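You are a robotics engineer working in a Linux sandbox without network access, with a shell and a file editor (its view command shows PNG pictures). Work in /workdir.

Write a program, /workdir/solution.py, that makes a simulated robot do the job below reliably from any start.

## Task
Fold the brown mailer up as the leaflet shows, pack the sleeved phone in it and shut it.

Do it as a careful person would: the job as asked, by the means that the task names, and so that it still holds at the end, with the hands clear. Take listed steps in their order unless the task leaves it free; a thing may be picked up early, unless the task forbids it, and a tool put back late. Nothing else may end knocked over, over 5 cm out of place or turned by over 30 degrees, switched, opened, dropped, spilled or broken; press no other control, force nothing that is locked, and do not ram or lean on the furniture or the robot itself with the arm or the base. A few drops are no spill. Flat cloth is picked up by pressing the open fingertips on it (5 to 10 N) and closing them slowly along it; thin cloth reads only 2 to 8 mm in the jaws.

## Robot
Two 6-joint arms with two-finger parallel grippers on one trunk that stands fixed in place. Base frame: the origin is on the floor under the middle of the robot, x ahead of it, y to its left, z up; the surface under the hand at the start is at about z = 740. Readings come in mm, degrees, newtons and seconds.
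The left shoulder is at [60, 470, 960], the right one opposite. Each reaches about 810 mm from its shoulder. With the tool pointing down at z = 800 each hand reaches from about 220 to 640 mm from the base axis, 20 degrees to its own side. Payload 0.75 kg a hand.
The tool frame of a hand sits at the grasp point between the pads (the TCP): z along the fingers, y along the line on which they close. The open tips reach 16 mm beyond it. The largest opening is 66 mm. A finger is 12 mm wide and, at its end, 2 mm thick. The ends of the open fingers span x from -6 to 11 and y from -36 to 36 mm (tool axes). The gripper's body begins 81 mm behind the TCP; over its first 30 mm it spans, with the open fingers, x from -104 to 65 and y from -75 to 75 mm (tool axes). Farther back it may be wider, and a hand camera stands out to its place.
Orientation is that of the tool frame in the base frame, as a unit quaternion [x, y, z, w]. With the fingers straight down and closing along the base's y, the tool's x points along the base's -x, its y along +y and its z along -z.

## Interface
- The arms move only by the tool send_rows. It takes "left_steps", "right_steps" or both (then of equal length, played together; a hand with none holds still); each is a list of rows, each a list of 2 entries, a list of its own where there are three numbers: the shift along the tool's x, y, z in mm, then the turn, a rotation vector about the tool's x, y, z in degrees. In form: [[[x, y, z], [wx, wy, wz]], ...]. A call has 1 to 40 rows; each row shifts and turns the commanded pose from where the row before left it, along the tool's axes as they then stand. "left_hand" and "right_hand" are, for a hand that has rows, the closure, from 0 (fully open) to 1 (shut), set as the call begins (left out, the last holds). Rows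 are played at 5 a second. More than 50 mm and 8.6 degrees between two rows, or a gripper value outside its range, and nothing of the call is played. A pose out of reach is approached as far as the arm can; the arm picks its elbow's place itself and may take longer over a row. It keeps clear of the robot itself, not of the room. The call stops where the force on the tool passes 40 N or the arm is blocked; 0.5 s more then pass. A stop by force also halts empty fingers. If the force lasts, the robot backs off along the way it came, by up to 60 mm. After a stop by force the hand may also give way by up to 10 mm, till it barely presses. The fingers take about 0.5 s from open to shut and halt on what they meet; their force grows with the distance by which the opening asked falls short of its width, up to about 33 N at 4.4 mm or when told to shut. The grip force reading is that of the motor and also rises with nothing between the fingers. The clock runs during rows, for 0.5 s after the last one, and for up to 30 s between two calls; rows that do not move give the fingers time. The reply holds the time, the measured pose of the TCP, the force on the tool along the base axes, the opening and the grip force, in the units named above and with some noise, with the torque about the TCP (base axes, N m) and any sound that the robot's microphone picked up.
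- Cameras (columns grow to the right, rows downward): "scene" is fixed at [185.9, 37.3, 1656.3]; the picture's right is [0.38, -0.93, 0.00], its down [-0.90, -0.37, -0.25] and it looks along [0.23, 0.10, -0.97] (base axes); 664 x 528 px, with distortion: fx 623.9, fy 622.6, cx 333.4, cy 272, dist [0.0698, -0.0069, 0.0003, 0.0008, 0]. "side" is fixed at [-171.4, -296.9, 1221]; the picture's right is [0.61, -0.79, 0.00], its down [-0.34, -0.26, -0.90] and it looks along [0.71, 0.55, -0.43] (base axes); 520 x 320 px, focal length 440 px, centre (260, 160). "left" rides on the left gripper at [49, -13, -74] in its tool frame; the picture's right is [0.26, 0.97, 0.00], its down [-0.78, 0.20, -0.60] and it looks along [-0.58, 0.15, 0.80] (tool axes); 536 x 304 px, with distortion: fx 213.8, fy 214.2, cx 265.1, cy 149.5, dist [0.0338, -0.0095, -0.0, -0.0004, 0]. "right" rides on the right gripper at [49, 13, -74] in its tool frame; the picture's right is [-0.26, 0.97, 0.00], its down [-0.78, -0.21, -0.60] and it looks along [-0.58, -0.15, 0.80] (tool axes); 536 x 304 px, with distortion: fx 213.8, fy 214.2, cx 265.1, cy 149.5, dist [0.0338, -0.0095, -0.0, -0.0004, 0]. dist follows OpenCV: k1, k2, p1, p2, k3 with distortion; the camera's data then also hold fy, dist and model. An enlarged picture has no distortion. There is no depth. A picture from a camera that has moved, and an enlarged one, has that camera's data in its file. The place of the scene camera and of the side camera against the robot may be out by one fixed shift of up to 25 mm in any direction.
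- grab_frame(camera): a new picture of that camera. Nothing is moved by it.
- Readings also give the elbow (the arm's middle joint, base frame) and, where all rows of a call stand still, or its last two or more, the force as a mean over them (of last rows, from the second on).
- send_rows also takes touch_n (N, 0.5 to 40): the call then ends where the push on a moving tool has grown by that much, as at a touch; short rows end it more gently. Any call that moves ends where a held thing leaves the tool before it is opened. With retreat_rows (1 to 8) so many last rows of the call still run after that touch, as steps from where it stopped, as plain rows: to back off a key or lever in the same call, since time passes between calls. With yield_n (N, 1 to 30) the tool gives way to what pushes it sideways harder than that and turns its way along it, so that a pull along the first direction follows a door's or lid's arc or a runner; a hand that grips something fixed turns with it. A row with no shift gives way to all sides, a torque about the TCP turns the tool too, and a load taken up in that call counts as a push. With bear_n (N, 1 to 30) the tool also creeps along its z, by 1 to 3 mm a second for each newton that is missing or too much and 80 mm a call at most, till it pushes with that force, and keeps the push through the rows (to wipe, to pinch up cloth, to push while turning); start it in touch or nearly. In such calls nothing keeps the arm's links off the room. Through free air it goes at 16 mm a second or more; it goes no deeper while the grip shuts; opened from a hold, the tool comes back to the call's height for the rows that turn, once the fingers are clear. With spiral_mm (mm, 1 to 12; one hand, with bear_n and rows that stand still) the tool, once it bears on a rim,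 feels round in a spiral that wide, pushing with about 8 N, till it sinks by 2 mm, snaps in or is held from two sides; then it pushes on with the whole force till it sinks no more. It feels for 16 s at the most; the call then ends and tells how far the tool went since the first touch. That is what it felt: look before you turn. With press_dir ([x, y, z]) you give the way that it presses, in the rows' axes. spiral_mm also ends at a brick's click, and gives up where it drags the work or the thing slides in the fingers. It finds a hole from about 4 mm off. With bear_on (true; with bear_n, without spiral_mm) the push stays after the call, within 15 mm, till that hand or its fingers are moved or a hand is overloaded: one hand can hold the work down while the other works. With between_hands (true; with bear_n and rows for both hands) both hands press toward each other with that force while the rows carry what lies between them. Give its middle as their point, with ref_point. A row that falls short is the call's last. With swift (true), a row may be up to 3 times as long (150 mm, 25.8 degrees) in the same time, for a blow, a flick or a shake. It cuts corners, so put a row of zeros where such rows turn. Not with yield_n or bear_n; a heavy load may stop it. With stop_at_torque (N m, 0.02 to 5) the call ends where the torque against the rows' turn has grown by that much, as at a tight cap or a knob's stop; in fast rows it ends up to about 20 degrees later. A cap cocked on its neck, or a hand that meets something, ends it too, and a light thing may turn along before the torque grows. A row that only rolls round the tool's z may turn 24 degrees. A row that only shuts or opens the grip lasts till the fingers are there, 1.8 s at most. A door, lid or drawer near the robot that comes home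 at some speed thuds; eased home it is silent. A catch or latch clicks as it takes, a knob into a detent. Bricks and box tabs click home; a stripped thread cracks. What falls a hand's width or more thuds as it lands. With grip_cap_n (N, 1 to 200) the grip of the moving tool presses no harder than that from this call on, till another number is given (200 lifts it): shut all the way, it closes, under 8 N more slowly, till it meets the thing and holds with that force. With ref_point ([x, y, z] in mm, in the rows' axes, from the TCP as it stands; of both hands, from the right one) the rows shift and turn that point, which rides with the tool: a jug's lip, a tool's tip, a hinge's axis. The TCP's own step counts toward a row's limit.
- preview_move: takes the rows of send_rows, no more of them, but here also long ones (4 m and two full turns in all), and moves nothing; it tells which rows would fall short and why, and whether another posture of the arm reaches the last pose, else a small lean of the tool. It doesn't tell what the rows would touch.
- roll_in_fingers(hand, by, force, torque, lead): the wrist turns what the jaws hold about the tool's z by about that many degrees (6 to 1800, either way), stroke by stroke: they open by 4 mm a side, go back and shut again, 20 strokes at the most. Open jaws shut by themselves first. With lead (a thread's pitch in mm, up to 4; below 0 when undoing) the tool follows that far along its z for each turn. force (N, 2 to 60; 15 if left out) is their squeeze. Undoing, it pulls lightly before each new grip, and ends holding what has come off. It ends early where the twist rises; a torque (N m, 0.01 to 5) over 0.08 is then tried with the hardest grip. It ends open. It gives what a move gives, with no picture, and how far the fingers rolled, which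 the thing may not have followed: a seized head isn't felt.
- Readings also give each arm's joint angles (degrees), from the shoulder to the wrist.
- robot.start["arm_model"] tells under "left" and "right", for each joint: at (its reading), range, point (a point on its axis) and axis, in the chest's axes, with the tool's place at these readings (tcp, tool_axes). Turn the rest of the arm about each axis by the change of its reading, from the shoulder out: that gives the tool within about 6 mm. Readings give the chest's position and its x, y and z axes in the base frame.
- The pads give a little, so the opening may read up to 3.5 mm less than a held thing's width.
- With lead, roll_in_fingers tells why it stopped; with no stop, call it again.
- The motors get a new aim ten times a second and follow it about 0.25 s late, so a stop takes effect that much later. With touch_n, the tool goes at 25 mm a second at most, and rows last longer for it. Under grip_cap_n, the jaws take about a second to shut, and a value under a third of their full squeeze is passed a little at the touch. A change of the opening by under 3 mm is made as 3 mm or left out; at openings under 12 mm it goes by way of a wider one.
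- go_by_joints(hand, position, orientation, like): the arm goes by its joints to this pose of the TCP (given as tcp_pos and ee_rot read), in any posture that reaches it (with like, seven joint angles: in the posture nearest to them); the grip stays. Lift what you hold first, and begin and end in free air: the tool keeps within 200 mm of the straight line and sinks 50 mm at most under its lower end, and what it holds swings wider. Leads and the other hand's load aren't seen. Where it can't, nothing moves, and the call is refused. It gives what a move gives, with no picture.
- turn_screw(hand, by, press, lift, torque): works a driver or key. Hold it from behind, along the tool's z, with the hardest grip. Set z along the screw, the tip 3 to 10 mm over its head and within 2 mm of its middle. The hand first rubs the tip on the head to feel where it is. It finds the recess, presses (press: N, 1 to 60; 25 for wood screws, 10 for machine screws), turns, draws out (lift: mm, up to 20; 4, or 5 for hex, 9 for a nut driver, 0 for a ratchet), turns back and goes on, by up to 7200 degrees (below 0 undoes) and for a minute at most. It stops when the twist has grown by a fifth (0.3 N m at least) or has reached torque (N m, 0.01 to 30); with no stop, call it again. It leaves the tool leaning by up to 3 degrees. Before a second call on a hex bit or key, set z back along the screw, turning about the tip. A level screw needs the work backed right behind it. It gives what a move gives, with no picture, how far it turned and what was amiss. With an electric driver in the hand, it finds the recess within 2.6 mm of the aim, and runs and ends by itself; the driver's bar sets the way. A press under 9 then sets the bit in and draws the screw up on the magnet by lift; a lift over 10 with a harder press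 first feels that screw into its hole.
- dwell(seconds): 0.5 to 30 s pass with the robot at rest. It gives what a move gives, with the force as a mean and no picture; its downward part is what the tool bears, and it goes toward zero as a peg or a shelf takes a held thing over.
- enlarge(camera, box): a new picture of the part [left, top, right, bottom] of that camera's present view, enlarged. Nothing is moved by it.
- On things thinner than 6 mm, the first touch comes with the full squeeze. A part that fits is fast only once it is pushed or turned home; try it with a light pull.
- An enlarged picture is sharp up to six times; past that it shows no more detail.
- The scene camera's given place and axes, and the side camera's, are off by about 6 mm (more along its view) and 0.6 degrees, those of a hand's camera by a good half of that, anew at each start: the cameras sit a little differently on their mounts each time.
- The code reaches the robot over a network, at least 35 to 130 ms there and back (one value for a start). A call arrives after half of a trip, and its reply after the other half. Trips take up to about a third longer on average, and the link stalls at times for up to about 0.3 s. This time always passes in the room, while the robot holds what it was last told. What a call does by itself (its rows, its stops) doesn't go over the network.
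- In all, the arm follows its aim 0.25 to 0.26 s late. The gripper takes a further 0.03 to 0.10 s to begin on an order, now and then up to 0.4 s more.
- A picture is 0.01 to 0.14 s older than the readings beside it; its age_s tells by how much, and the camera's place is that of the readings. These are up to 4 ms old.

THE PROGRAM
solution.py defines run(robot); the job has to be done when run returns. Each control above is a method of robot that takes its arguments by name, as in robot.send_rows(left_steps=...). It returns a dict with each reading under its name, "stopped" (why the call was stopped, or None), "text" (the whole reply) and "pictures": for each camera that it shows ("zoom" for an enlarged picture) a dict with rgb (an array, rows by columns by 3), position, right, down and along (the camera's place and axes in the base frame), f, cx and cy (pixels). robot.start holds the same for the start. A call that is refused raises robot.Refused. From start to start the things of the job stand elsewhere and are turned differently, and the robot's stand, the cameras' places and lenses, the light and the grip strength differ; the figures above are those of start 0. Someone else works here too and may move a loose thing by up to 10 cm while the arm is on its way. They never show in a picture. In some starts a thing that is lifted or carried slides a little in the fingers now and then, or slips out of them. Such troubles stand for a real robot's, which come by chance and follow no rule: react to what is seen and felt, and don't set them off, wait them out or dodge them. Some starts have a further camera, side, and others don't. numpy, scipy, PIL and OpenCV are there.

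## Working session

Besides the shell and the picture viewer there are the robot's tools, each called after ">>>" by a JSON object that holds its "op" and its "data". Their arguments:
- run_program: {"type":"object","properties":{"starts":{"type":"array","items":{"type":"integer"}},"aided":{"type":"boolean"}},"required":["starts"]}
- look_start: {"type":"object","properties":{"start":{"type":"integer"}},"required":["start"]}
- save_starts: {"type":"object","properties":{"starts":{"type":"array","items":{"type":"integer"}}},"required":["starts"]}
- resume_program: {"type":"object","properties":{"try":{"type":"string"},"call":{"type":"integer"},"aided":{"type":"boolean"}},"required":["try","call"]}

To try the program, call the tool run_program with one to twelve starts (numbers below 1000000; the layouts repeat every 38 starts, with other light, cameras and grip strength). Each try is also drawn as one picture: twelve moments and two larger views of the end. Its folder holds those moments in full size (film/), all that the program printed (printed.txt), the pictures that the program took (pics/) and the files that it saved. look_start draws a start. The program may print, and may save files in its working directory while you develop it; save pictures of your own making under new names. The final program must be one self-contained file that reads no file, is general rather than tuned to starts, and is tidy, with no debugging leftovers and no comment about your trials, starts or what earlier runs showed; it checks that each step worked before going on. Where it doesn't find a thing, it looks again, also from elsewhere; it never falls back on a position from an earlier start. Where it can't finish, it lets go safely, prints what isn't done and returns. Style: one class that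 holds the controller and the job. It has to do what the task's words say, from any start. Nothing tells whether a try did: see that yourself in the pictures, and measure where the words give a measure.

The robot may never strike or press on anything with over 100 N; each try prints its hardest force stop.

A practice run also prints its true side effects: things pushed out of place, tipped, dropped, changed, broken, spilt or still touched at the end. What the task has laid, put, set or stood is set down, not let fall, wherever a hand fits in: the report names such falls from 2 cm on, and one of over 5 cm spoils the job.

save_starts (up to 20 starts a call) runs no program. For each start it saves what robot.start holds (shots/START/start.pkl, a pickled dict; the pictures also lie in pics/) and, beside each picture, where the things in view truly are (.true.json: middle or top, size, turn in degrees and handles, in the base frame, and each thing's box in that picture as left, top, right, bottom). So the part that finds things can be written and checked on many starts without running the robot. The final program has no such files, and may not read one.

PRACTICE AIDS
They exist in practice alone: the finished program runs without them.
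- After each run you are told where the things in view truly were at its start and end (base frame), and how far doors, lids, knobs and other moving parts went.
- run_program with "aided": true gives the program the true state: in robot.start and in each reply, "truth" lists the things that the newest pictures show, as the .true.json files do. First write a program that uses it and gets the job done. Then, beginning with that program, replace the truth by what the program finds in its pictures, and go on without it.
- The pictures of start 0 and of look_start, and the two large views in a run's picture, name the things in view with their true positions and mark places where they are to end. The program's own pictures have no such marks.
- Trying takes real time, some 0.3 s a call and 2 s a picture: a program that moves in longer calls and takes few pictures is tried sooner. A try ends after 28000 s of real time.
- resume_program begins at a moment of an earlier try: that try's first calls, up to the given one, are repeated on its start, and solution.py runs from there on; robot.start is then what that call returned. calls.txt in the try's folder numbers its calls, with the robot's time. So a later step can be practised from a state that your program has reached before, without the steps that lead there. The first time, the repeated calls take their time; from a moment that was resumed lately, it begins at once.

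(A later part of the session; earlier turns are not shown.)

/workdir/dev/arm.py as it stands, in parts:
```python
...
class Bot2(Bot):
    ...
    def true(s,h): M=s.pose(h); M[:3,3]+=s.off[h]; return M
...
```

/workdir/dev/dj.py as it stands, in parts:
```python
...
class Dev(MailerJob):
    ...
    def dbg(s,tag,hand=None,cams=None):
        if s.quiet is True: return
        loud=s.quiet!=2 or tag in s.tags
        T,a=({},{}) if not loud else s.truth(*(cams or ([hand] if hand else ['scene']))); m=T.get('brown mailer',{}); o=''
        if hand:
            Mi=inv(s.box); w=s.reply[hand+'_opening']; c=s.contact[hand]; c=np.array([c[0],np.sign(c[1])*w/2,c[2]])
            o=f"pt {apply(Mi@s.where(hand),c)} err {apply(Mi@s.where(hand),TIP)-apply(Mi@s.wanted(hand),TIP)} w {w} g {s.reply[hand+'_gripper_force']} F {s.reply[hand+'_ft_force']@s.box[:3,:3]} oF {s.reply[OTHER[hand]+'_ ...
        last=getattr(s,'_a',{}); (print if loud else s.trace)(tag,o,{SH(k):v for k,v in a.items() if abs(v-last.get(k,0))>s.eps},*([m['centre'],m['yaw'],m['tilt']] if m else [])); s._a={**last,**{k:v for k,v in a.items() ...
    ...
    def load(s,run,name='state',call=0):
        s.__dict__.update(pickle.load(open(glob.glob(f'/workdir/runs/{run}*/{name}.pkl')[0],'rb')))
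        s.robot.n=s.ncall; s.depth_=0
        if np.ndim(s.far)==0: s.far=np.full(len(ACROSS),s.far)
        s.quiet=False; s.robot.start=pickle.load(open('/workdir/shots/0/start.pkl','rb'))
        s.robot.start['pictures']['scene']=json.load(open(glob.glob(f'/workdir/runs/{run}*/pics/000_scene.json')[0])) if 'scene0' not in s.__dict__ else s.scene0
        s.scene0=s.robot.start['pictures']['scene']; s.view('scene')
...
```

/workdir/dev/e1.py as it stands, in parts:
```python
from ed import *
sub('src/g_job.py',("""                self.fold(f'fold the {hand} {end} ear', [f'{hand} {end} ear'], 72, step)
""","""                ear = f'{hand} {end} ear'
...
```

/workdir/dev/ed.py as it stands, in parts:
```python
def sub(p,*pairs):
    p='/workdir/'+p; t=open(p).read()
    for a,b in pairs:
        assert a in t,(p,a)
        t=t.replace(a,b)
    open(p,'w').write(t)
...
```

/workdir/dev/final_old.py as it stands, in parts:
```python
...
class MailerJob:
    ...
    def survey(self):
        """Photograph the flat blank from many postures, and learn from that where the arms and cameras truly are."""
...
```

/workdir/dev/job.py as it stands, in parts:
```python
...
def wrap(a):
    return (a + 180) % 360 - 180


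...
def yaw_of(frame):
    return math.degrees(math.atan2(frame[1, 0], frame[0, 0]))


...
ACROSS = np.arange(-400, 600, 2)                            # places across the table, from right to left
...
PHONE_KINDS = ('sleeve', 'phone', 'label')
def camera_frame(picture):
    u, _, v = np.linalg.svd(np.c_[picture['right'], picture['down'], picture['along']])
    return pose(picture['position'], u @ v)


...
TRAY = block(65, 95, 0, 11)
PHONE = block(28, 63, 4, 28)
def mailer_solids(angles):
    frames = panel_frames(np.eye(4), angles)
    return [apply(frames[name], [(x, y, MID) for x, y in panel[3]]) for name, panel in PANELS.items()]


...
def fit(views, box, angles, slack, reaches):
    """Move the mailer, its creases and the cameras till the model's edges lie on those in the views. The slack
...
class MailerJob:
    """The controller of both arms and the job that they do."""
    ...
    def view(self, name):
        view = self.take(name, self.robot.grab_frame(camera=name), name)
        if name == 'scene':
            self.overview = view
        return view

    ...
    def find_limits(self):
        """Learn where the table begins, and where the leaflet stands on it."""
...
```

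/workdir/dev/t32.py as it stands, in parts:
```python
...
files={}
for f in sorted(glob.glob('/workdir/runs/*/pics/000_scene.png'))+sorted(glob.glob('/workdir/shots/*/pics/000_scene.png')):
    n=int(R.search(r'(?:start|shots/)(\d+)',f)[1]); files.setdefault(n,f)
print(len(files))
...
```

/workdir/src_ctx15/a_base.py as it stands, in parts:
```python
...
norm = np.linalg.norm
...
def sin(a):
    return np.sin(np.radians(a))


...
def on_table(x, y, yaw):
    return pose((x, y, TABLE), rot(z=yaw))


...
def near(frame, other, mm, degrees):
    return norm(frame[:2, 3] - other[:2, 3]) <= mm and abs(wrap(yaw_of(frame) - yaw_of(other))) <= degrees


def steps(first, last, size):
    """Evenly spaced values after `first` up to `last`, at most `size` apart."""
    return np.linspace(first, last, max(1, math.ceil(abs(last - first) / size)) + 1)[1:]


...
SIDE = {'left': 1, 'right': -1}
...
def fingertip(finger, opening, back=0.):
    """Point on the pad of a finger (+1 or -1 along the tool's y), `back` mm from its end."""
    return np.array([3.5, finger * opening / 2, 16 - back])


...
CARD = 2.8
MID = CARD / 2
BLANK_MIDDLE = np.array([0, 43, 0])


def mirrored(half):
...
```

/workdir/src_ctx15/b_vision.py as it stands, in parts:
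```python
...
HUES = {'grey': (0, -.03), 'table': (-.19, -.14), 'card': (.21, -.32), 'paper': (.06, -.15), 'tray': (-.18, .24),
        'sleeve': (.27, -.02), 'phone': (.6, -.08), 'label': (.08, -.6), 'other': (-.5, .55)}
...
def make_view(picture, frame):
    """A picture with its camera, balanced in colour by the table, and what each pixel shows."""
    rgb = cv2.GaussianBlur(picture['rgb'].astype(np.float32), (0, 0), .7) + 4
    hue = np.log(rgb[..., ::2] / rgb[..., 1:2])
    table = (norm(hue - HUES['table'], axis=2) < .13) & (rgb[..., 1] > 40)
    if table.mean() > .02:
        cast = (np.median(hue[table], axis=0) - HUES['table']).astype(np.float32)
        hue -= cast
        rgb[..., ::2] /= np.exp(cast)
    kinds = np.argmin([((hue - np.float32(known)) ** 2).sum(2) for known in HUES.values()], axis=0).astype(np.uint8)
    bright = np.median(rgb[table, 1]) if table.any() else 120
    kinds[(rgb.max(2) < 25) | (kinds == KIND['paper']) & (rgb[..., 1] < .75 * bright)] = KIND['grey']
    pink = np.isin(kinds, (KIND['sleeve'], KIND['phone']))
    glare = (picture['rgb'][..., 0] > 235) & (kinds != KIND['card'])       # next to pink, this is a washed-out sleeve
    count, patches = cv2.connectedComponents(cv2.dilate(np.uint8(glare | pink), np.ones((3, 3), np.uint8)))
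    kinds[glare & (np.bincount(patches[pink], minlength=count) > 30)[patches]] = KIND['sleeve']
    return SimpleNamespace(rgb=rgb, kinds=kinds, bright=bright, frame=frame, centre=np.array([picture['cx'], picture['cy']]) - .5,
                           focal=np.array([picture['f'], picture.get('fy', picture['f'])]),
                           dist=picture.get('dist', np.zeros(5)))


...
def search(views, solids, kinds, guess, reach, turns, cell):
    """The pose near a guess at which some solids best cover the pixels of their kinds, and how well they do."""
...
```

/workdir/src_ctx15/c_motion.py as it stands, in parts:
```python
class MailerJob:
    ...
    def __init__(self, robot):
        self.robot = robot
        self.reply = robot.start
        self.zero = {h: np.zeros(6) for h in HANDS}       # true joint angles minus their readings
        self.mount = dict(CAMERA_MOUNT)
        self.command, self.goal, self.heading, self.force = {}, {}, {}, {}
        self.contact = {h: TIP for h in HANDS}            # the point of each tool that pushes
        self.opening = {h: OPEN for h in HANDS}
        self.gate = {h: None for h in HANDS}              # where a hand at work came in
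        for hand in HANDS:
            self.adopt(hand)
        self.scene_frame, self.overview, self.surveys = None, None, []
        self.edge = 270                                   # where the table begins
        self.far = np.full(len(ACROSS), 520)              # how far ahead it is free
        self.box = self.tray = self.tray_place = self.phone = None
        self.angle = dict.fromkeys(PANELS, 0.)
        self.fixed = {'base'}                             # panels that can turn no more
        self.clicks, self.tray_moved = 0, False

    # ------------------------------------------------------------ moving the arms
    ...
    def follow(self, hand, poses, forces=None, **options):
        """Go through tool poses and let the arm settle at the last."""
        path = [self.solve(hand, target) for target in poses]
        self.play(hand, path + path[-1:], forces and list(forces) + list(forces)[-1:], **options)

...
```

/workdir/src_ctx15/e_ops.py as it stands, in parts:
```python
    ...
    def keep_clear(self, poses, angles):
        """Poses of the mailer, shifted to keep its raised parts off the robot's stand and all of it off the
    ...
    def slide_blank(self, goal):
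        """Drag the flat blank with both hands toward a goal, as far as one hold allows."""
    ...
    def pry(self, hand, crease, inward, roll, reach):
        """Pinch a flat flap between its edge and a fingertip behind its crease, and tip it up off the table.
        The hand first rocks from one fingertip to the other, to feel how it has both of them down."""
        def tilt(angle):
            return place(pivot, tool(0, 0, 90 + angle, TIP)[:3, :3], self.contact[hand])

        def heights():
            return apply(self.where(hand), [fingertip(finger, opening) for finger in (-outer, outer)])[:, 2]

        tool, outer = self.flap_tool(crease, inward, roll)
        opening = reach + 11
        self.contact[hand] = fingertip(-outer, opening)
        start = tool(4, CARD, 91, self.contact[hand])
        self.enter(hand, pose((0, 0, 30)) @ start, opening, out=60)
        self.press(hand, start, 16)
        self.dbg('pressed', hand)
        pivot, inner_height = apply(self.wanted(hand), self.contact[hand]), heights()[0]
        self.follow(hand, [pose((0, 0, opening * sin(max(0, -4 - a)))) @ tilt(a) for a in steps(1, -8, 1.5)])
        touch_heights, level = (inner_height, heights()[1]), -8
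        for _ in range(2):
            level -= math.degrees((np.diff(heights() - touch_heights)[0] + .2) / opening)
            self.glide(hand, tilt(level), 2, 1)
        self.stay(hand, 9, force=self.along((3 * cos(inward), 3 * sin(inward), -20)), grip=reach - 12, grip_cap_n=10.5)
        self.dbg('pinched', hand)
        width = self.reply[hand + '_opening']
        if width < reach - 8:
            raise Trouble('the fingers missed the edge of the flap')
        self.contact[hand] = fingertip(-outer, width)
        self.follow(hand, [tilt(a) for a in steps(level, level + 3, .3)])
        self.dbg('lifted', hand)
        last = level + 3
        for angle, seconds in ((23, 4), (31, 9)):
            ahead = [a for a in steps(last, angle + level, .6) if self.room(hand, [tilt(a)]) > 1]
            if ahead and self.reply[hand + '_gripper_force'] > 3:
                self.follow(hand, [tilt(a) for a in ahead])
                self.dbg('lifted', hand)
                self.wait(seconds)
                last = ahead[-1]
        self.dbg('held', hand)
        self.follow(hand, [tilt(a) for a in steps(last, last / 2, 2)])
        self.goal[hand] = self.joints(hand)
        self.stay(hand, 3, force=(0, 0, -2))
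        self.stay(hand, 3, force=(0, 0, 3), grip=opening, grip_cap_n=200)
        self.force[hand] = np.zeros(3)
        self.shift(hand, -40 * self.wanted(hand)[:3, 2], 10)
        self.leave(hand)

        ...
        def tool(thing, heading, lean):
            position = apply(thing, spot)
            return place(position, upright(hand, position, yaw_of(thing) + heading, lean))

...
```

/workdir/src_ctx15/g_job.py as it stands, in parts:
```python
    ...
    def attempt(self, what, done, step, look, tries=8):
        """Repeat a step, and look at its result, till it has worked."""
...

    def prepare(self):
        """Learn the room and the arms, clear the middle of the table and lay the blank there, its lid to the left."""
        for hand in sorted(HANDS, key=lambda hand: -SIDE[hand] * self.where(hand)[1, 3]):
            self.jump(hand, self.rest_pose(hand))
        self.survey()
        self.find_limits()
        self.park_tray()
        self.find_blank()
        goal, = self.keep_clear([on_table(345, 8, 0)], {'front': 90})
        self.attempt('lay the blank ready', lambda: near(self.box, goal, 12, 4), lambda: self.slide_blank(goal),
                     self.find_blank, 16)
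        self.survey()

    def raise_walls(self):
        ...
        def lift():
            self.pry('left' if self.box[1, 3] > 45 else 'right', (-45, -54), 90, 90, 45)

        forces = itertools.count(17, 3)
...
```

```bash
cd /workdir/dev; cp -r ../src ../src_ctx16a; cat ed.py; python3 - <<'E'
from ed import *
sub('src/b_vision.py',
("""    table = (norm(hue - HUES['table'], axis=2) < .13) & (rgb[..., 1] > 40)
    if table.mean() > .02:
        cast = (np.median(hue[table], axis=0) - HUES['table']).astype(np.float32)
        hue -= cast
        rgb[..., ::2] /= np.exp(cast)
""","""    for _ in range(2):
        off = norm(hue - HUES['table'], axis=2) + (rgb[..., 1] <= 40)
        table = off <= max(.13, np.percentile(off, 4))
        cast = (np.median(hue[table], axis=0) - HUES['table']).astype(np.float32)
        hue -= cast
        rgb[..., ::2] /= np.exp(cast)
"""),
("np.median(rgb[table, 1]) if table.any() else 120","np.median(rgb[table, 1])"))
sub('src/e_ops.py',
("""        opening = reach + 11
        self.contact[hand] = fingertip(-outer, opening)
        start = tool(4, CARD, 91""","""        opening = reach + 11
        weight, squeeze = PRY_EFFORTS[self.slips % len(PRY_EFFORTS)]
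        self.slips += 1
        self.contact[hand] = fingertip(-outer, opening)
        start = tool(4, CARD, 91"""),
("3 * sin(inward), -20)), grip=reach - 12, grip_cap_n=10.5)","3 * sin(inward), -weight)), grip=reach - 12, grip_cap_n=squeeze)"),
("""        self.dbg('held', hand)
        self.follow(hand, [tilt(a) for a in steps(last, last / 2, 2)])""","""        if self.reply[hand + '_gripper_force'] > 3:
            self.slips = 0
        self.dbg('held', hand)
        self.follow(hand, [tilt(a) for a in steps(last, last / 2, 2)])"""))
sub('src/a_base.py',
("BLANK_MIDDLE = np.array([0, 43, 0])\n","BLANK_MIDDLE = np.array([0, 43, 0])\nPRY_EFFORTS = ((20, 10.5), (25, 9.5), (17, 9))               # weight and squeeze to tip a flap up, tried in turn\n"))
sub('src/c_motion.py',
("        self.clicks, self.tray_moved = 0, False\n","        self.clicks, self.slips, self.tray_moved = 0, 0, False\n"))
sub('src/g_job.py',
("""    def prepare(self):
""","""    def lay_blank(self, mm, degrees):
        \"\"\"Bring the flat blank to the middle of the table, with its lid to the left.\"\"\"
        goal, = self.keep_clear([on_table(345, 8, 0)], {'front': 90})
        self.attempt('lay the blank ready', lambda: near(self.box, goal, mm, degrees), lambda: self.slide_blank(goal),
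                     self.find_blank, 16)

    def prepare(self):
"""),
("clear the middle of the table and lay the blank there, its lid to the left.","clear the middle of the table and lay the blank there."),
("""        goal, = self.keep_clear([on_table(345, 8, 0)], {'front': 90})
        self.attempt('lay the blank ready', lambda: near(self.box, goal, 12, 4), lambda: self.slide_blank(goal),
                     self.find_blank, 16)
        self.survey()
""","""        self.lay_blank(12, 4)
        self.survey()
"""),
("""            self.pry('left' if self.box[1, 3] > 45 else 'right', (-45, -54), 90, 90, 45)
""","""            self.lay_blank(26, 8)
            hand = 'left' if self.box[1, 3] > 45 else 'right'
            self.pry(hand, (SIDE[hand] * 45, -54), 90, 90, 45)
"""))
E
cat > t33.py <<'E'
from dj import *
import re as R, importlib.util
import final_old as O
files={}
for f in sorted(glob.glob('/workdir/runs/*/pics/000_scene.png')):
    n=int(R.search(r'(?:start|shots/)(\d+)',f)[1]); files.setdefault(n,f)
worst=[]
allf=[f.replace('scene',c) for f in files.values() for c in ('scene','left','right')]+sorted(glob.glob('/workdir/runs/112*/pics/*.png'))[::7]
for f in allf:
    if 'side' in f: continue
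    pic=json.load(open(f[:-3]+'json')); pic['rgb']=cv2.imread(f)[...,::-1]
    a,b=make_view(pic,np.eye(4)),O.make_view(pic,np.eye(4))
    worst.append((round((a.kinds!=b.kinds).mean(),3),round((a.kinds==1).mean(),2),f[13:]))
worst.sort(reverse=True); print(len(worst),*worst[:24],sep='\n'); print(sorted(worst,key=lambda w:w[1])[:5])
E
python3 t33.py
```

```text
def sub(p,*pairs):
    p='/workdir/'+p; t=open(p).read()
    for a,b in pairs:
        assert a in t,(p,a)
        t=t.replace(a,b)
    open(p,'w').write(t)
def cut(p,start,end,new):
    p='/workdir/'+p; t=open(p).read(); a=t.index(start); b=t.index(end,a) if end else len(t)
    open(p,'w').write(t[:a]+new+t[b:])
421
(np.float64(0.364), np.float64(0.38), '/112_start236/pics/511_scene.png')
(np.float64(0.364), np.float64(0.38), '/112_start236/pics/385_scene.png')
(np.float64(0.361), np.float64(0.38), '/112_start236/pics/437_scene.png')
(np.float64(0.36), np.float64(0.38), '/112_start236/pics/410_scene.png')
(np.float64(0.36), np.float64(0.37), '/112_start236/pics/065_scene.png')
(np.float64(0.355), np.float64(0.38), '/112_start236/pics/308_scene.png')
(np.float64(0.349), np.float64(0.35), '/112_start236/pics/000_scene.png')
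(np.float64(0.347), np.float64(0.37), '/112_start236/pics/097_scene.png')
(np.float64(0.021), np.float64(0.32), '/097_start70/pics/000_left.png')
(np.float64(0.016), np.float64(0.37), '/096_start64/pics/000_left.png')
(np.float64(0.015), np.float64(0.26), '/112_start236/pics/014_left.png')
(np.float64(0.009), np.float64(0.42), '/106_start122/pics/000_right.png')
(np.float64(0.009), np.float64(0.35), '/086_start47/pics/000_left.png')
(np.float64(0.009), np.float64(0.15), '/105_start83/pics/000_right.png')
(np.float64(0.008), np.float64(0.2), '/112_start231/pics/025_left.png')
(np.float64(0.005), np.float64(0.36), '/094_start56/pics/000_left.png')
(np.float64(0.005), np.float64(0.36), '/086_start48/pics/000_scene.png')
(np.float64(0.004), np.float64(0.35), '/112_start234/pics/000_left.png')
(np.float64(0.004), np.float64(0.16), '/112_start232/pics/054_right.png')
(np.float64(0.003), np.float64(0.34), '/112_start235/pics/034_right.png')
(np.float64(0.003), np.float64(0.32), '/097_start72/pics/000_left.png')
(np.float64(0.002), np.float64(0.5), '/112_start230/pics/1029_right.png')
(np.float64(0.002), np.float64(0.42), '/105_start84/pics/000_right.png')
(np.float64(0.002), np.float64(0.4), '/106_start122/pics/000_scene.png')
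[(np.float64(0.001), np.float64(0.12), '/112_start234/pics/058_right.png'), (np.float64(0.001), np.float64(0.14), '/112_start238/pics/050_right.png'), (np.float64(0.009), np.float64(0.15), '/105_start83/pics/000_right.png'), (np.float64(0.001), np.float64(0.15), '/083_start45/pics/000_right.png'), (np.float64(0.0), np.float64(0.15), '/112_start236/pics/281_left.png')]
```

>>> {"op": "save_starts", "data": {"starts": [1000,1001,1002,1003,1004,1005,1006,1007,1008,1009,1010,1011,1012,1013,1014,1015,1016,1017,1018,1019]}}

```text
shots/1000: start.pkl, pics/000_scene.true.json, pics/000_right.true.json, pics/000_left.true.json, pics/000_side.true.json
shots/1001: start.pkl, pics/000_scene.true.json, pics/000_right.true.json, pics/000_left.true.json, pics/000_side.true.json
shots/1002: start.pkl, pics/000_scene.true.json, pics/000_right.true.json, pics/000_left.true.json, pics/000_side.true.json
shots/1003: start.pkl, pics/000_scene.true.json, pics/000_right.true.json, pics/000_left.true.json, pics/000_side.true.json
shots/1004: start.pkl, pics/000_scene.true.json, pics/000_right.true.json, pics/000_left.true.json, pics/000_side.true.json
shots/1005: start.pkl, pics/000_scene.true.json, pics/000_right.true.json, pics/000_left.true.json, pics/000_side.true.json
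shots/1006: start.pkl, pics/000_scene.true.json, pics/000_right.true.json, pics/000_left.true.json, pics/000_side.true.json
shots/1007: start.pkl, pics/000_scene.true.json, pics/000_right.true.json, pics/000_left.true.json, pics/000_side.true.json
shots/1008: start.pkl, pics/000_scene.true.json, pics/000_right.true.json, pics/000_left.true.json, pics/000_side.true.json
shots/1009: start.pkl, pics/000_scene.true.json, pics/000_right.true.json, pics/000_left.true.json, pics/000_side.true.json
shots/1010: start.pkl, pics/000_scene.true.json, pics/000_right.true.json, pics/000_left.true.json, pics/000_side.true.json
shots/1011: start.pkl, pics/000_scene.true.json, pics/000_right.true.json, pics/000_left.true.json, pics/000_side.true.json
shots/1012: start.pkl, pics/000_scene.true.json, pics/000_right.true.json, pics/000_left.true.json, pics/000_side.true.json
shots/1013: start.pkl, pics/000_scene.true.json, pics/000_right.true.json, pics/000_left.true.json, pics/000_side.true.json
shots/1014: start.pkl, pics/000_scene.true.json, pics/000_right.true.json, pics/000_left.true.json, pics/000_side.true.json
shots/1015: start.pkl, pics/000_scene.true.json, pics/000_right.true.json, pics/000_left.true.json, pics/000_side.true.json
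shots/1016: start.pkl, pics/000_scene.true.json, pics/000_right.true.json, pics/000_left.true.json, pics/000_side.true.json
shots/1017: start.pkl, pics/000_scene.true.json, pics/000_right.true.json, pics/000_left.true.json, pics/000_side.true.json
shots/1018: start.pkl, pics/000_scene.true.json, pics/000_right.true.json, pics/000_left.true.json, pics/000_side.true.json
shots/1019: start.pkl, pics/000_scene.true.json, pics/000_right.true.json, pics/000_left.true.json, pics/000_side.true.json
```

>>> {"op": "save_starts", "data": {"starts": [1020,1021,1022,1023,1024,1025,1026,1027,1028,1029,1030,1031,1032,1033,1034,1035,1036,1037,1038,1039]}}

```text
shots/1020: start.pkl, pics/000_scene.true.json, pics/000_right.true.json, pics/000_left.true.json, pics/000_side.true.json
shots/1021: start.pkl, pics/000_scene.true.json, pics/000_right.true.json, pics/000_left.true.json, pics/000_side.true.json
shots/1022: start.pkl, pics/000_scene.true.json, pics/000_right.true.json, pics/000_left.true.json, pics/000_side.true.json
shots/1023: start.pkl, pics/000_scene.true.json, pics/000_right.true.json, pics/000_left.true.json, pics/000_side.true.json
shots/1024: start.pkl, pics/000_scene.true.json, pics/000_right.true.json, pics/000_left.true.json, pics/000_side.true.json
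shots/1025: start.pkl, pics/000_scene.true.json, pics/000_right.true.json, pics/000_left.true.json, pics/000_side.true.json
shots/1026: start.pkl, pics/000_scene.true.json, pics/000_right.true.json, pics/000_left.true.json, pics/000_side.true.json
shots/1027: start.pkl, pics/000_scene.true.json, pics/000_right.true.json, pics/000_left.true.json, pics/000_side.true.json
shots/1028: start.pkl, pics/000_scene.true.json, pics/000_right.true.json, pics/000_left.true.json, pics/000_side.true.json
shots/1029: start.pkl, pics/000_scene.true.json, pics/000_right.true.json, pics/000_left.true.json, pics/000_side.true.json
shots/1030: start.pkl, pics/000_scene.true.json, pics/000_right.true.json, pics/000_left.true.json, pics/000_side.true.json
shots/1031: start.pkl, pics/000_scene.true.json, pics/000_right.true.json, pics/000_left.true.json, pics/000_side.true.json
shots/1032: start.pkl, pics/000_scene.true.json, pics/000_right.true.json, pics/000_left.true.json, pics/000_side.true.json
shots/1033: start.pkl, pics/000_scene.true.json, pics/000_right.true.json, pics/000_left.true.json, pics/000_side.true.json
shots/1034: start.pkl, pics/000_scene.true.json, pics/000_right.true.json, pics/000_left.true.json, pics/000_side.true.json
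shots/1035: start.pkl, pics/000_scene.true.json, pics/000_right.true.json, pics/000_left.true.json, pics/000_side.true.json
shots/1036: start.pkl, pics/000_scene.true.json, pics/000_right.true.json, pics/000_left.true.json, pics/000_side.true.json
shots/1037: start.pkl, pics/000_scene.true.json, pics/000_right.true.json, pics/000_left.true.json, pics/000_side.true.json
shots/1038: start.pkl, pics/000_scene.true.json, pics/000_right.true.json, pics/000_left.true.json, pics/000_side.true.json
shots/1039: start.pkl, pics/000_scene.true.json, pics/000_right.true.json, pics/000_left.true.json, pics/000_side.true.json
```

>>> {"op": "save_starts", "data": {"starts": [1040,1041,1042,1043,1044,1045,1046,1047,1048,1049,1050,1051,1052,1053,1054,1055,1056,1057,1058,1059]}}

```text
shots/1040: start.pkl, pics/000_scene.true.json, pics/000_right.true.json, pics/000_left.true.json, pics/000_side.true.json
shots/1041: start.pkl, pics/000_scene.true.json, pics/000_right.true.json, pics/000_left.true.json, pics/000_side.true.json
shots/1042: start.pkl, pics/000_scene.true.json, pics/000_right.true.json, pics/000_left.true.json, pics/000_side.true.json
shots/1043: start.pkl, pics/000_scene.true.json, pics/000_right.true.json, pics/000_left.true.json, pics/000_side.true.json
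shots/1044: start.pkl, pics/000_scene.true.json, pics/000_right.true.json, pics/000_left.true.json, pics/000_side.true.json
shots/1045: start.pkl, pics/000_scene.true.json, pics/000_right.true.json, pics/000_left.true.json, pics/000_side.true.json
shots/1046: start.pkl, pics/000_scene.true.json, pics/000_right.true.json, pics/000_left.true.json, pics/000_side.true.json
shots/1047: start.pkl, pics/000_scene.true.json, pics/000_right.true.json, pics/000_left.true.json, pics/000_side.true.json
shots/1048: start.pkl, pics/000_scene.true.json, pics/000_right.true.json, pics/000_left.true.json, pics/000_side.true.json
shots/1049: start.pkl, pics/000_scene.true.json, pics/000_right.true.json, pics/000_left.true.json, pics/000_side.true.json
shots/1050: start.pkl, pics/000_scene.true.json, pics/000_right.true.json, pics/000_left.true.json, pics/000_side.true.json
shots/1051: start.pkl, pics/000_scene.true.json, pics/000_right.true.json, pics/000_left.true.json, pics/000_side.true.json
shots/1052: start.pkl, pics/000_scene.true.json, pics/000_right.true.json, pics/000_left.true.json, pics/000_side.true.json
shots/1053: start.pkl, pics/000_scene.true.json, pics/000_right.true.json, pics/000_left.true.json, pics/000_side.true.json
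shots/1054: start.pkl, pics/000_scene.true.json, pics/000_right.true.json, pics/000_left.true.json, pics/000_side.true.json
shots/1055: start.pkl, pics/000_scene.true.json, pics/000_right.true.json, pics/000_left.true.json, pics/000_side.true.json
shots/1056: start.pkl, pics/000_scene.true.json, pics/000_right.true.json, pics/000_left.true.json, pics/000_side.true.json
shots/1057: start.pkl, pics/000_scene.true.json, pics/000_right.true.json, pics/000_left.true.json, pics/000_side.true.json
shots/1058: start.pkl, pics/000_scene.true.json, pics/000_right.true.json, pics/000_left.true.json, pics/000_side.true.json
shots/1059: start.pkl, pics/000_scene.true.json, pics/000_right.true.json, pics/000_left.true.json, pics/000_side.true.json
```

>>> {"op": "save_starts", "data": {"starts": [1060,1061,1062,1063,1064,1065,1066,1067,1068,1069,1070,1071,1072,1073,1074,1075,1076,1077,1078,1079]}}

```text
shots/1060: start.pkl, pics/000_scene.true.json, pics/000_right.true.json, pics/000_left.true.json, pics/000_side.true.json
shots/1061: start.pkl, pics/000_scene.true.json, pics/000_right.true.json, pics/000_left.true.json, pics/000_side.true.json
shots/1062: start.pkl, pics/000_scene.true.json, pics/000_right.true.json, pics/000_left.true.json, pics/000_side.true.json
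shots/1063: start.pkl, pics/000_scene.true.json, pics/000_right.true.json, pics/000_left.true.json, pics/000_side.true.json
shots/1064: start.pkl, pics/000_scene.true.json, pics/000_right.true.json, pics/000_left.true.json, pics/000_side.true.json
shots/1065: start.pkl, pics/000_scene.true.json, pics/000_right.true.json, pics/000_left.true.json, pics/000_side.true.json
shots/1066: start.pkl, pics/000_scene.true.json, pics/000_right.true.json, pics/000_left.true.json, pics/000_side.true.json
shots/1067: start.pkl, pics/000_scene.true.json, pics/000_right.true.json, pics/000_left.true.json, pics/000_side.true.json
shots/1068: start.pkl, pics/000_scene.true.json, pics/000_right.true.json, pics/000_left.true.json, pics/000_side.true.json
shots/1069: start.pkl, pics/000_scene.true.json, pics/000_right.true.json, pics/000_left.true.json, pics/000_side.true.json
shots/1070: start.pkl, pics/000_scene.true.json, pics/000_right.true.json, pics/000_left.true.json, pics/000_side.true.json
shots/1071: start.pkl, pics/000_scene.true.json, pics/000_right.true.json, pics/000_left.true.json, pics/000_side.true.json
shots/1072: start.pkl, pics/000_scene.true.json, pics/000_right.true.json, pics/000_left.true.json, pics/000_side.true.json
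shots/1073: start.pkl, pics/000_scene.true.json, pics/000_right.true.json, pics/000_left.true.json, pics/000_side.true.json
shots/1074: start.pkl, pics/000_scene.true.json, pics/000_right.true.json, pics/000_left.true.json, pics/000_side.true.json
shots/1075: start.pkl, pics/000_scene.true.json, pics/000_right.true.json, pics/000_left.true.json, pics/000_side.true.json
shots/1076: start.pkl, pics/000_scene.true.json, pics/000_right.true.json, pics/000_left.true.json, pics/000_side.true.json
shots/1077: start.pkl, pics/000_scene.true.json, pics/000_right.true.json, pics/000_left.true.json, pics/000_side.true.json
shots/1078: start.pkl, pics/000_scene.true.json, pics/000_right.true.json, pics/000_left.true.json, pics/000_side.true.json
shots/1079: start.pkl, pics/000_scene.true.json, pics/000_right.true.json, pics/000_left.true.json, pics/000_side.true.json
```

```bash
cd /workdir/dev; python3 -c "
import json
T=json.load(open('/workdir/shots/1000/pics/000_scene.true.json'))
print(type(T)); 
for t in (T if isinstance(T,list) else T.get('things',T)): 
    if 'mailer ' not in str(t.get('name')): print(t)
"
```

```text
<class 'dict'>
{'name': 'brown mailer', 'centre': [338.0, 155.0, 741.0], 'size': [186.0, 108.0, 3.0], 'yaw': -116.0, 'tilt': 0, 'foot_top_z': [740.0, 743.0], 'box': [279, 286, 406, 368]}
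{'name': 'sleeved phone', 'centre': [385.0, -94.0, 756.0], 'size': [56.0, 126.0, 24.0], 'yaw': -112.0, 'tilt': 0, 'foot_top_z': [744.0, 768.0], 'box': [430, 181, 482, 260]}
{'name': 'blue parts tray', 'centre': [385.0, -94.0, 745.0], 'size': [130.0, 190.0, 11.0], 'yaw': -112.0, 'tilt': 0, 'foot_top_z': [740.0, 751.0], 'box': [403, 164, 507, 282]}
```

```bash
cd /workdir/dev; python3 -c "
import json
T=json.load(open('/workdir/shots/1000/pics/000_scene.true.json')); print(T.keys())"; cat > t34.py <<'E'
"""perception check on saved starts"""
from dj import *
import sys
class R:
    Refused=KeyError
    def __init__(s,st): s.start=st
    def grab_frame(s,camera): return s.start
def one(d):
    st=pickle.load(open(d+'/start.pkl','rb')); T={t['name']:t for t in json.load(open(d+'/pics/000_scene.true.json'))['things']}
    j=MailerJob(R(st)); n=int(d.split('/')[-1]); o=f'{n} L{n%38:2}'
    v=j.view('scene')
    raw=cv2.GaussianBlur(st['pictures']['scene']['rgb'].astype(np.float32),(0,0),.7)+4
    cast=np.log(raw[100,100,::2]/v.rgb[100,100,::2])
    o+=f' cast {cast[0]:5.2f} {cast[1]:5.2f} br {v.bright:3.0f}'
    box,q=search([v],mailer_solids({}),('card',),on_table(380,60,0),360,np.arange(0,360,4),6)
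    box,*_,share=fit([v],box,j.angle,{'box':(20,5),'camera':(.1,.01)},(8,4,2,2)); j.box=box
    t=T.get('brown mailer'); o+=f' blank q {q:.2f} sh {share:.2f}'+(f" e {norm(box[:2,3]-t['centre'][:2]):3.0f} {wrap(yaw_of(box)-t['yaw']):4.0f}" if t else ' '*11)
    j.find_limits(); o+=f' edge {j.edge} far {j.far.min()}@{ACROSS[j.far.argmin()]}'
    for name,so,k in (('blue parts tray',TRAY,('tray',)+PHONE_KINDS),('sleeved phone',PHONE,PHONE_KINDS)):
        f,q=search([v],[so],k,on_table(380,-150,0),360,np.arange(0,180,6),6); t=T.get(name)
        o+=f' {name[-4:]} {q:.2f}'+(f" e {norm(f[:2,3]-t['centre'][:2]):3.0f} {wrap(2*(yaw_of(f)-t['yaw']))/2:3.0f}" if t else ' '*10)
    return n%38,o
from multiprocessing import Pool
ds=[d for d in glob.glob('/workdir/shots/*') if int(d.split('/')[-1])>=int(sys.argv[1])]
for _,o in sorted(Pool(2).map(one,ds)): print(o)
E
time python3 t34.py 1000
```

```text
dict_keys(['time_s', 'things'])
1026 L 0 cast  0.02  0.05 br 154 blank q 0.89 sh 1.00 e  31    1 edge 160 far 560@-144 tray 0.79           hone 0.67 e  35   4
1064 L 0 cast  0.13 -0.04 br 137 blank q 0.83 sh 1.00 e  26    0 edge 160 far 550@-26 tray 0.38 e  33   4 hone 0.24 e  25  -2
1027 L 1 cast  0.04  0.01 br 132 blank q 0.91 sh 0.95 e  14   -1 edge 188 far 604@114 tray 0.72 e   9  -1 hone 0.70 e  13  -1
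1065 L 1 cast  0.01  0.04 br 127 blank q 0.92 sh 1.00 e  26    1 edge 164 far 582@86 tray 0.67 e  26  -1 hone 0.63 e  26  -1
1028 L 2 cast  0.01  0.06 br 133 blank q 0.80 sh 0.80 e  15   -0 edge 176 far 602@248 tray 0.71 e  15  -2 hone 0.66 e  10  -2
1066 L 2 cast  0.03 -0.02 br 146 blank q 0.82 sh 1.00 e  34   -0 edge 180 far 600@256 tray 0.56 e  27  -2 hone 0.55 e  33   4
1029 L 3 cast  0.02 -0.01 br 141 blank q 0.94 sh 0.64 e  24   -0 edge 244 far 702@94 tray 0.51 e  24  -1 hone 0.52 e  24  -1
1067 L 3 cast  0.05 -0.03 br 146 blank q 0.86 sh 0.99 e  26   -0 edge 212 far 710@66 tray 0.50 e  26  -1 hone 0.50 e  26   5
1030 L 4 cast -0.07  0.04 br 134 blank q 0.68 sh 1.00 e  14   -0 edge 176 far 580@332 tray 0.40 e  14   1 hone 0.24 e 233 -89
1068 L 4 cast  0.03 -0.03 br 152 blank q 0.86 sh 1.00 e  28    0 edge 212 far 606@296 tray 0.34 e  35   1 hone 0.23 e  27  -5
1031 L 5 cast  0.01  0.03 br 154 blank q 0.86 sh 1.00 e  15   -0 edge 160 far 528@390 tray 0.31 e  15   2 hone 0.28 e  56  32
1069 L 5 cast  0.00  0.01 br 128 blank q 0.79 sh 0.99 e  25    0 edge 204 far 566@416 tray 0.56 e  27   2 hone 0.55 e  28   2
1032 L 6 cast  0.03  0.05 br 133 blank q 0.92 sh 0.92 e  24    0 edge 240 far 640@440 tray 0.81 e  26   1 hone 0.76 e  21   1
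1070 L 6 cast  0.01  0.03 br 156 blank q 0.88 sh 1.00 e  30   -0 edge 248 far 646@446 tray 0.29 e  23   1 hone 0.22 e  26   1
1033 L 7 cast  0.06 -0.05 br 127 blank q 0.86 sh 1.00 e  10   -1 edge 264 far 670@-120 tray 0.80           hone 0.79 e   6  -1
1071 L 7 cast -0.00  0.01 br 126 blank q 0.81 sh 1.00 e  22   -1 edge 288 far 676@-98 tray 0.54 e  25  -1 hone 0.50 e  25   5
1034 L 8 cast  0.03 -0.05 br 139 blank q 0.84 sh 0.92 e   6   -0 edge 184 far 594@-64 tray 0.21 e  12  -2 hone 0.18 e 111  34
1072 L 8 cast  0.02 -0.02 br 128 blank q 0.89 sh 0.99 e  38   -0 edge 160 far 578@84 tray 0.52 e  35   4 hone 0.52 e  42   4
1035 L 9 cast -0.02  0.03 br 134 blank q 0.92 sh 0.71 e  17   -0 edge 276 far 710@360 tray 0.72           hone 0.65 e  19  -3
1073 L 9 cast -0.03  0.01 br 136 blank q 0.85 sh 1.00 e  19   -1 edge 292 far 758@-400 tray 0.52 e  15  -3 hone 0.57 e  22   3
1036 L10 cast  0.02 -0.00 br 133 blank q 0.90 sh 1.00 e  24    0 edge 168 far 536@16 tray 0.52 e  19   3 hone 0.48 e  24  -3
1074 L10 cast  0.01  0.04 br 126 blank q 0.93 sh 0.94 e  23   -0 edge 160 far 542@26 tray 0.38 e  22   3 hone 0.27 e  19  -3
1037 L11 cast  0.05 -0.04 br 142 blank q 0.85 sh 0.81 e  30   -0 edge 160 far 544@238 tray 0.85 e  30   2 hone 0.76 e  30  -4
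1075 L11 cast  0.04 -0.01 br 135 blank q 0.82 sh 0.98 e  18   -0 edge 196 far 592@218 tray 0.30 e  13   2 hone 0.17 e  28  26
1000 L12 cast  0.06 -0.01 br 148 blank q 0.91 sh 1.00 e  18   -0 edge 168 far 594@42 tray 0.80 e  20   4 hone 0.70 e  20  -2
1038 L12 cast  0.05  0.00 br 128 blank q 0.93 sh 0.96 e  28   -0 edge 160 far 584@36 tray 0.52 e  23  -2 hone 0.44 e  29  -8
1076 L12 cast  0.07 -0.03 br 129 blank q 0.93 sh 0.67 e  26   -1 edge 204 far 632@44 tray 0.51 e  25   4 hone 0.46 e  25   4
1001 L13 cast  0.06 -0.04 br 138 blank q 0.91 sh 1.00 e  26    0 edge 176 far 566@394 tray 0.74 e  25  -1 hone 0.65 e  25  -1
1039 L13 cast -0.03  0.09 br 169 blank q 0.86 sh 0.77 e  35    1 edge 168 far 558@414 tray 0.74 e  38   5 hone 0.65 e  43   5
1077 L13 cast  0.01  0.02 br 156 blank q 0.77 sh 0.94 e  21    0 edge 184 far 608@238 tray 0.55 e  20  -1 hone 0.36 e  20  -1
1002 L14 cast -0.01 -0.03 br 135 blank q 0.90 sh 0.90 e  18    0 edge 188 far 574@10 tray 0.62 e  18   2 hone 0.48 e  18   8
1040 L14 cast  0.02 -0.00 br 124 blank q 0.85 sh 1.00 e  25    0 edge 200 far 586@26 tray 0.56 e  24   2 hone 0.54 e  24   2
1078 L14 cast  0.02  0.07 br 166 blank q 0.76 sh 0.76 e  30   -0 edge 160 far 536@6 tray 0.44 e  28  -4 hone 0.43 e  28   2
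1003 L15 cast -0.05  0.07 br 158 blank q 0.76 sh 0.93 e   2    1 edge 184 far 552@-62 tray 0.35           hone 0.28 e   6  -3
1041 L15 cast -0.08  0.05 br 125 blank q 0.86 sh 1.00 e  23   -1 edge 200 far 560@-66 tray 0.72 e  21  -3 hone 0.66 e  18   3
1079 L15 cast -0.01  0.04 br 141 blank q 0.87 sh 1.00 e  23   -0 edge 176 far 540@-100 tray 0.41 e  21   3 hone 0.32 e  21   3
1004 L16 cast  0.00  0.01 br 146 blank q 0.69 sh 0.99 e  27    0 edge 256 far 708@130 tray 0.37 e  27  -3 hone 0.23 e  21  -9
1042 L16 cast  0.00 -0.00 br 160 blank q 0.59 sh 0.99 e  27   -0 edge 248 far 698@138 tray 0.62 e  30  -3 hone 0.53 e  29  -3
1005 L17 cast  0.05 -0.07 br 128 blank q 0.75 sh 0.69 e  16   -0 edge 180 far 596@-166 tray 0.76           hone 0.71 e  20   1
1043 L17 cast  0.00  0.06 br 128 blank q 0.92 sh 1.00 e  27   -1 edge 160 far 550@-144 tray 0.74 e  29   1 hone 0.73 e  29   1
1006 L18 cast -0.01  0.07 br 128 blank q 0.88 sh 1.00 e  16    1 edge 164 far 564@-92 tray 0.80 e  13   0 hone 0.69 e  13   0
1044 L18 cast  0.01 -0.01 br 125 blank q 0.91 sh 0.97 e  18    1 edge 160 far 630@30 tray 0.70 e  17   0 hone 0.59 e  25  -6
1007 L19 cast  0.01  0.02 br 137 blank q 0.88 sh 1.00 e  18    0 edge 192 far 536@-78 tray 0.73 e  19  -2 hone 0.67 e  17   4
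1045 L19 cast -0.01  0.03 br 162 blank q 0.88 sh 1.00 e  24   -0 edge 212 far 540@-80 tray 0.77 e  23   4 hone 0.69 e  23  -2
1008 L20 cast  0.03  0.02 br 134 blank q 0.76 sh 0.99 e  18    0 edge 224 far 626@-70 tray 0.60 e  18   1 hone 0.45 e  18   1
1046 L20 cast  0.00  0.01 br 158 blank q 0.91 sh 1.00 e  25    0 edge 200 far 600@-62 tray 0.63 e  28   1 hone 0.46 e  28   1
1009 L21 cast  0.04  0.03 br 124 blank q 0.88 sh 1.00 e  36    1 edge 252 far 610@266 tray 0.76 e  32  -2 hone 0.73 e  40  -2
1047 L21 cast  0.06  0.00 br 158 blank q 0.87 sh 0.66 e  21   -0 edge 200 far 568@298 tray 0.75 e  23  -2 hone 0.76 e  23  -2
1010 L22 cast  0.06 -0.06 br 132 blank q 0.94 sh 0.94 e  26    1 edge 200 far 610@280 tray 0.69 e  30   3 hone 0.64 e  30   3
1048 L22 cast  0.02  0.00 br 151 blank q 0.88 sh 1.00 e  15    1 edge 180 far 574@260 tray 0.70 e  11   3 hone 0.60 e  20  -3
1011 L23 cast  0.04  0.02 br 156 blank q 0.79 sh 0.80 e  30   -1 edge 244 far 690@-36 tray 0.59 e  31  -2 hone 0.47 e  26   4
1049 L23 cast  0.02 -0.05 br 142 blank q 0.90 sh 1.00 e  23   -1 edge 276 far 696@94 tray 0.81           hone 0.70 e  21  -2
1012 L24 cast  0.02  0.02 br 113 blank q 0.89 sh 0.99 e  25   -0 edge 200 far 610@-20 tray 0.81           hone 0.73 e  20  -1
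1050 L24 cast  0.05 -0.03 br 128 blank q 0.83 sh 1.00 e  22   -0 edge 208 far 656@-26 tray 0.81           hone 0.74 e  25  -1
1013 L25 cast  0.07 -0.02 br 137 blank q 0.79 sh 1.00 e   6   -1 edge 212 far 622@218 tray 0.78 e   8  -1 hone 0.72 e  14  -1
1051 L25 cast -0.02  0.04 br 148 blank q 0.80 sh 0.79 e  18   -0 edge 200 far 646@220 tray 0.50 e  23  -1 hone 0.35 e  23   5
1014 L26 cast  0.00  0.01 br 114 blank q 0.70 sh 1.00 e  26   -1 edge 172 far 614@126 tray 0.44           hone 0.40 e  30   1
1052 L26 cast  0.11 -0.07 br 160 blank q 0.85 sh 1.00 e  19   -0 edge 164 far 614@142 tray 0.41           hone 0.37 e  22   1
1015 L27 cast  0.01  0.01 br 110 blank q 0.74 sh 0.99 e  21   -0 edge 192 far 608@178 tray 0.56 e  20   1 hone 0.58 e  20   1
1053 L27 cast -0.02  0.04 br 160 blank q 0.85 sh 0.97 e  25   -0 edge 176 far 570@154 tray 0.72 e  27   1 hone 0.71 e  32   1
1016 L28 cast  0.00  0.02 br 162 blank q 0.84 sh 0.97 e  31   -0 edge 160 far 518@70 tray 0.30 e  25   1 hone 0.23 e  63 -83
1054 L28 cast -0.01  0.06 br 132 blank q 0.89 sh 1.00 e  16   -0 edge 176 far 536@70 tray 0.52 e  17  -5 hone 0.41 e  19  13
1017 L29 cast  0.02  0.05 br 162 blank q 0.86 sh 0.96 e  28   -1 edge 248 far 634@346 tray 0.74 e  26   2 hone 0.70 e  26   2
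1055 L29 cast -0.06  0.08 br 130 blank q 0.75 sh 0.99 e  26   -0 edge 160 far 580@352 tray 0.63           hone 0.52 e  24  -4
1018 L30 cast  0.06 -0.03 br 151 blank q 0.87 sh 0.95 e  21   -1 edge 216 far 658@246 tray 0.73           hone 0.70 e  17   5
1056 L30 cast -0.00 -0.01 br 130 blank q 0.87 sh 0.97 e  24   -1 edge 200 far 634@300 tray 0.60           hone 0.68 e  24  -1
1019 L31 cast  0.00  0.02 br 190 blank q 0.85 sh 0.99 e  24    0 edge 172 far 580@-136 tray 0.44 e  22  -2 hone 0.37 e  25   4
1057 L31 cast -0.02  0.08 br 130 blank q 0.79 sh 0.99 e  23    1 edge 200 far 616@-196 tray 0.32 e  24   4 hone 0.17 e 181  22
1020 L32 cast -0.02  0.05 br 131 blank q 0.82 sh 0.93 e  21    0 edge 160 far 516@226 tray 0.46 e  16  -1 hone 0.43 e  22  -7
1058 L32 cast  0.03  0.02 br 164 blank q 0.84 sh 0.94 e  39   -0 edge 184 far 568@200 tray 0.29 e  37  -1 hone 0.23 e  84  -7
1021 L33 cast  0.05 -0.01 br 129 blank q 0.86 sh 1.00 e  21   -0 edge 172 far 464@-44 tray 0.75 e  23  -1 hone 0.67 e  27   5
1059 L33 cast -0.00 -0.01 br 133 blank q 0.81 sh 0.99 e  24    0 edge 196 far 506@62 tray 0.65 e  26  -1 hone 0.58 e  33  -1
1022 L34 cast  0.04 -0.00 br 161 blank q 0.73 sh 1.00 e  24   -0 edge 192 far 606@160 tray 0.75 e  24   0 hone 0.76 e  24   0
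1060 L34 cast  0.03  0.06 br 161 blank q 0.83 sh 0.89 e  26    0 edge 160 far 560@160 tray 0.70 e  26   0 hone 0.77 e  30   0
1023 L35 cast  0.02 -0.02 br 135 blank q 0.88 sh 1.00 e  20    0 edge 184 far 626@254 tray 0.38 e  23   3 hone 0.26 e  17  -3
1061 L35 cast -0.02  0.02 br 156 blank q 0.78 sh 1.00 e  29   -0 edge 172 far 620@248 tray 0.54           hone 0.71 e  28   3
1024 L36 cast -0.04  0.05 br 165 blank q 0.75 sh 1.00 e  39    1 edge 236 far 632@332 tray 0.75 e  41   1 hone 0.62 e  41   7
1062 L36 cast  0.02  0.00 br 162 blank q 0.79 sh 0.83 e  25    1 edge 204 far 618@362 tray 0.30 e  23   1 hone 0.21 e  63 -83
1025 L37 cast -0.01  0.04 br 173 blank q 0.90 sh 1.00 e  13    0 edge 160 far 594@8 tray 0.61 e  13   0 hone 0.50 e  13   0
1063 L37 cast  0.02  0.02 br 143 blank q 0.90 sh 0.99 e  25    0 edge 192 far 602@-24 tray 0.74 e  26   0 hone 0.63 e  26  -6
real	0m25.308s
user	0m46.258s
sys	0m1.766s
```

```bash
cd /workdir/dev; cat > t35.py <<'E'
from dj import *
import sys
pal=np.array([(90,90,90),(0,160,0),(0,120,220),(255,255,255),(255,0,0),(200,100,255),(0,0,255),(0,255,255),(255,0,255)],np.uint8)
ims=[]
for n in sys.argv[1:]:
    d='/workdir/shots/'+n; st=pickle.load(open(d+'/start.pkl','rb')); T={t['name']:t for t in json.load(open(d+'/pics/000_scene.true.json'))['things']}
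    p=st['pictures']['scene']; v=make_view(p,camera_frame(p)); b=(T.get('blue parts tray') or T['sleeved phone'])['box']; x,y=(b[0]+b[2])//2,(b[1]+b[3])//2
    f=lambda im:np.pad(im,((90,90),(90,90),(0,0)))[y+10:y+170,x+10:x+170]
    im=np.ascontiguousarray(np.hstack([f(p['rgb'][...,::-1]),f(pal[v.kinds])])); cv2.putText(im,n,(2,14),0,.5,(0,255,255)); ims.append(im)
ims+=[ims[0]*0]*(-len(ims)%4)
cv2.imwrite('t35.png',np.vstack([np.hstack(ims[i:i+4]) for i in range(0,len(ims),4)]))
E
python3 t35.py 1064 1030 1068 1031 1070 1034 1074 1075 1077 1003 1079 1004 1016 1057 1058 1023 1062 1019 1052 1051
```

```text
(no output)
```

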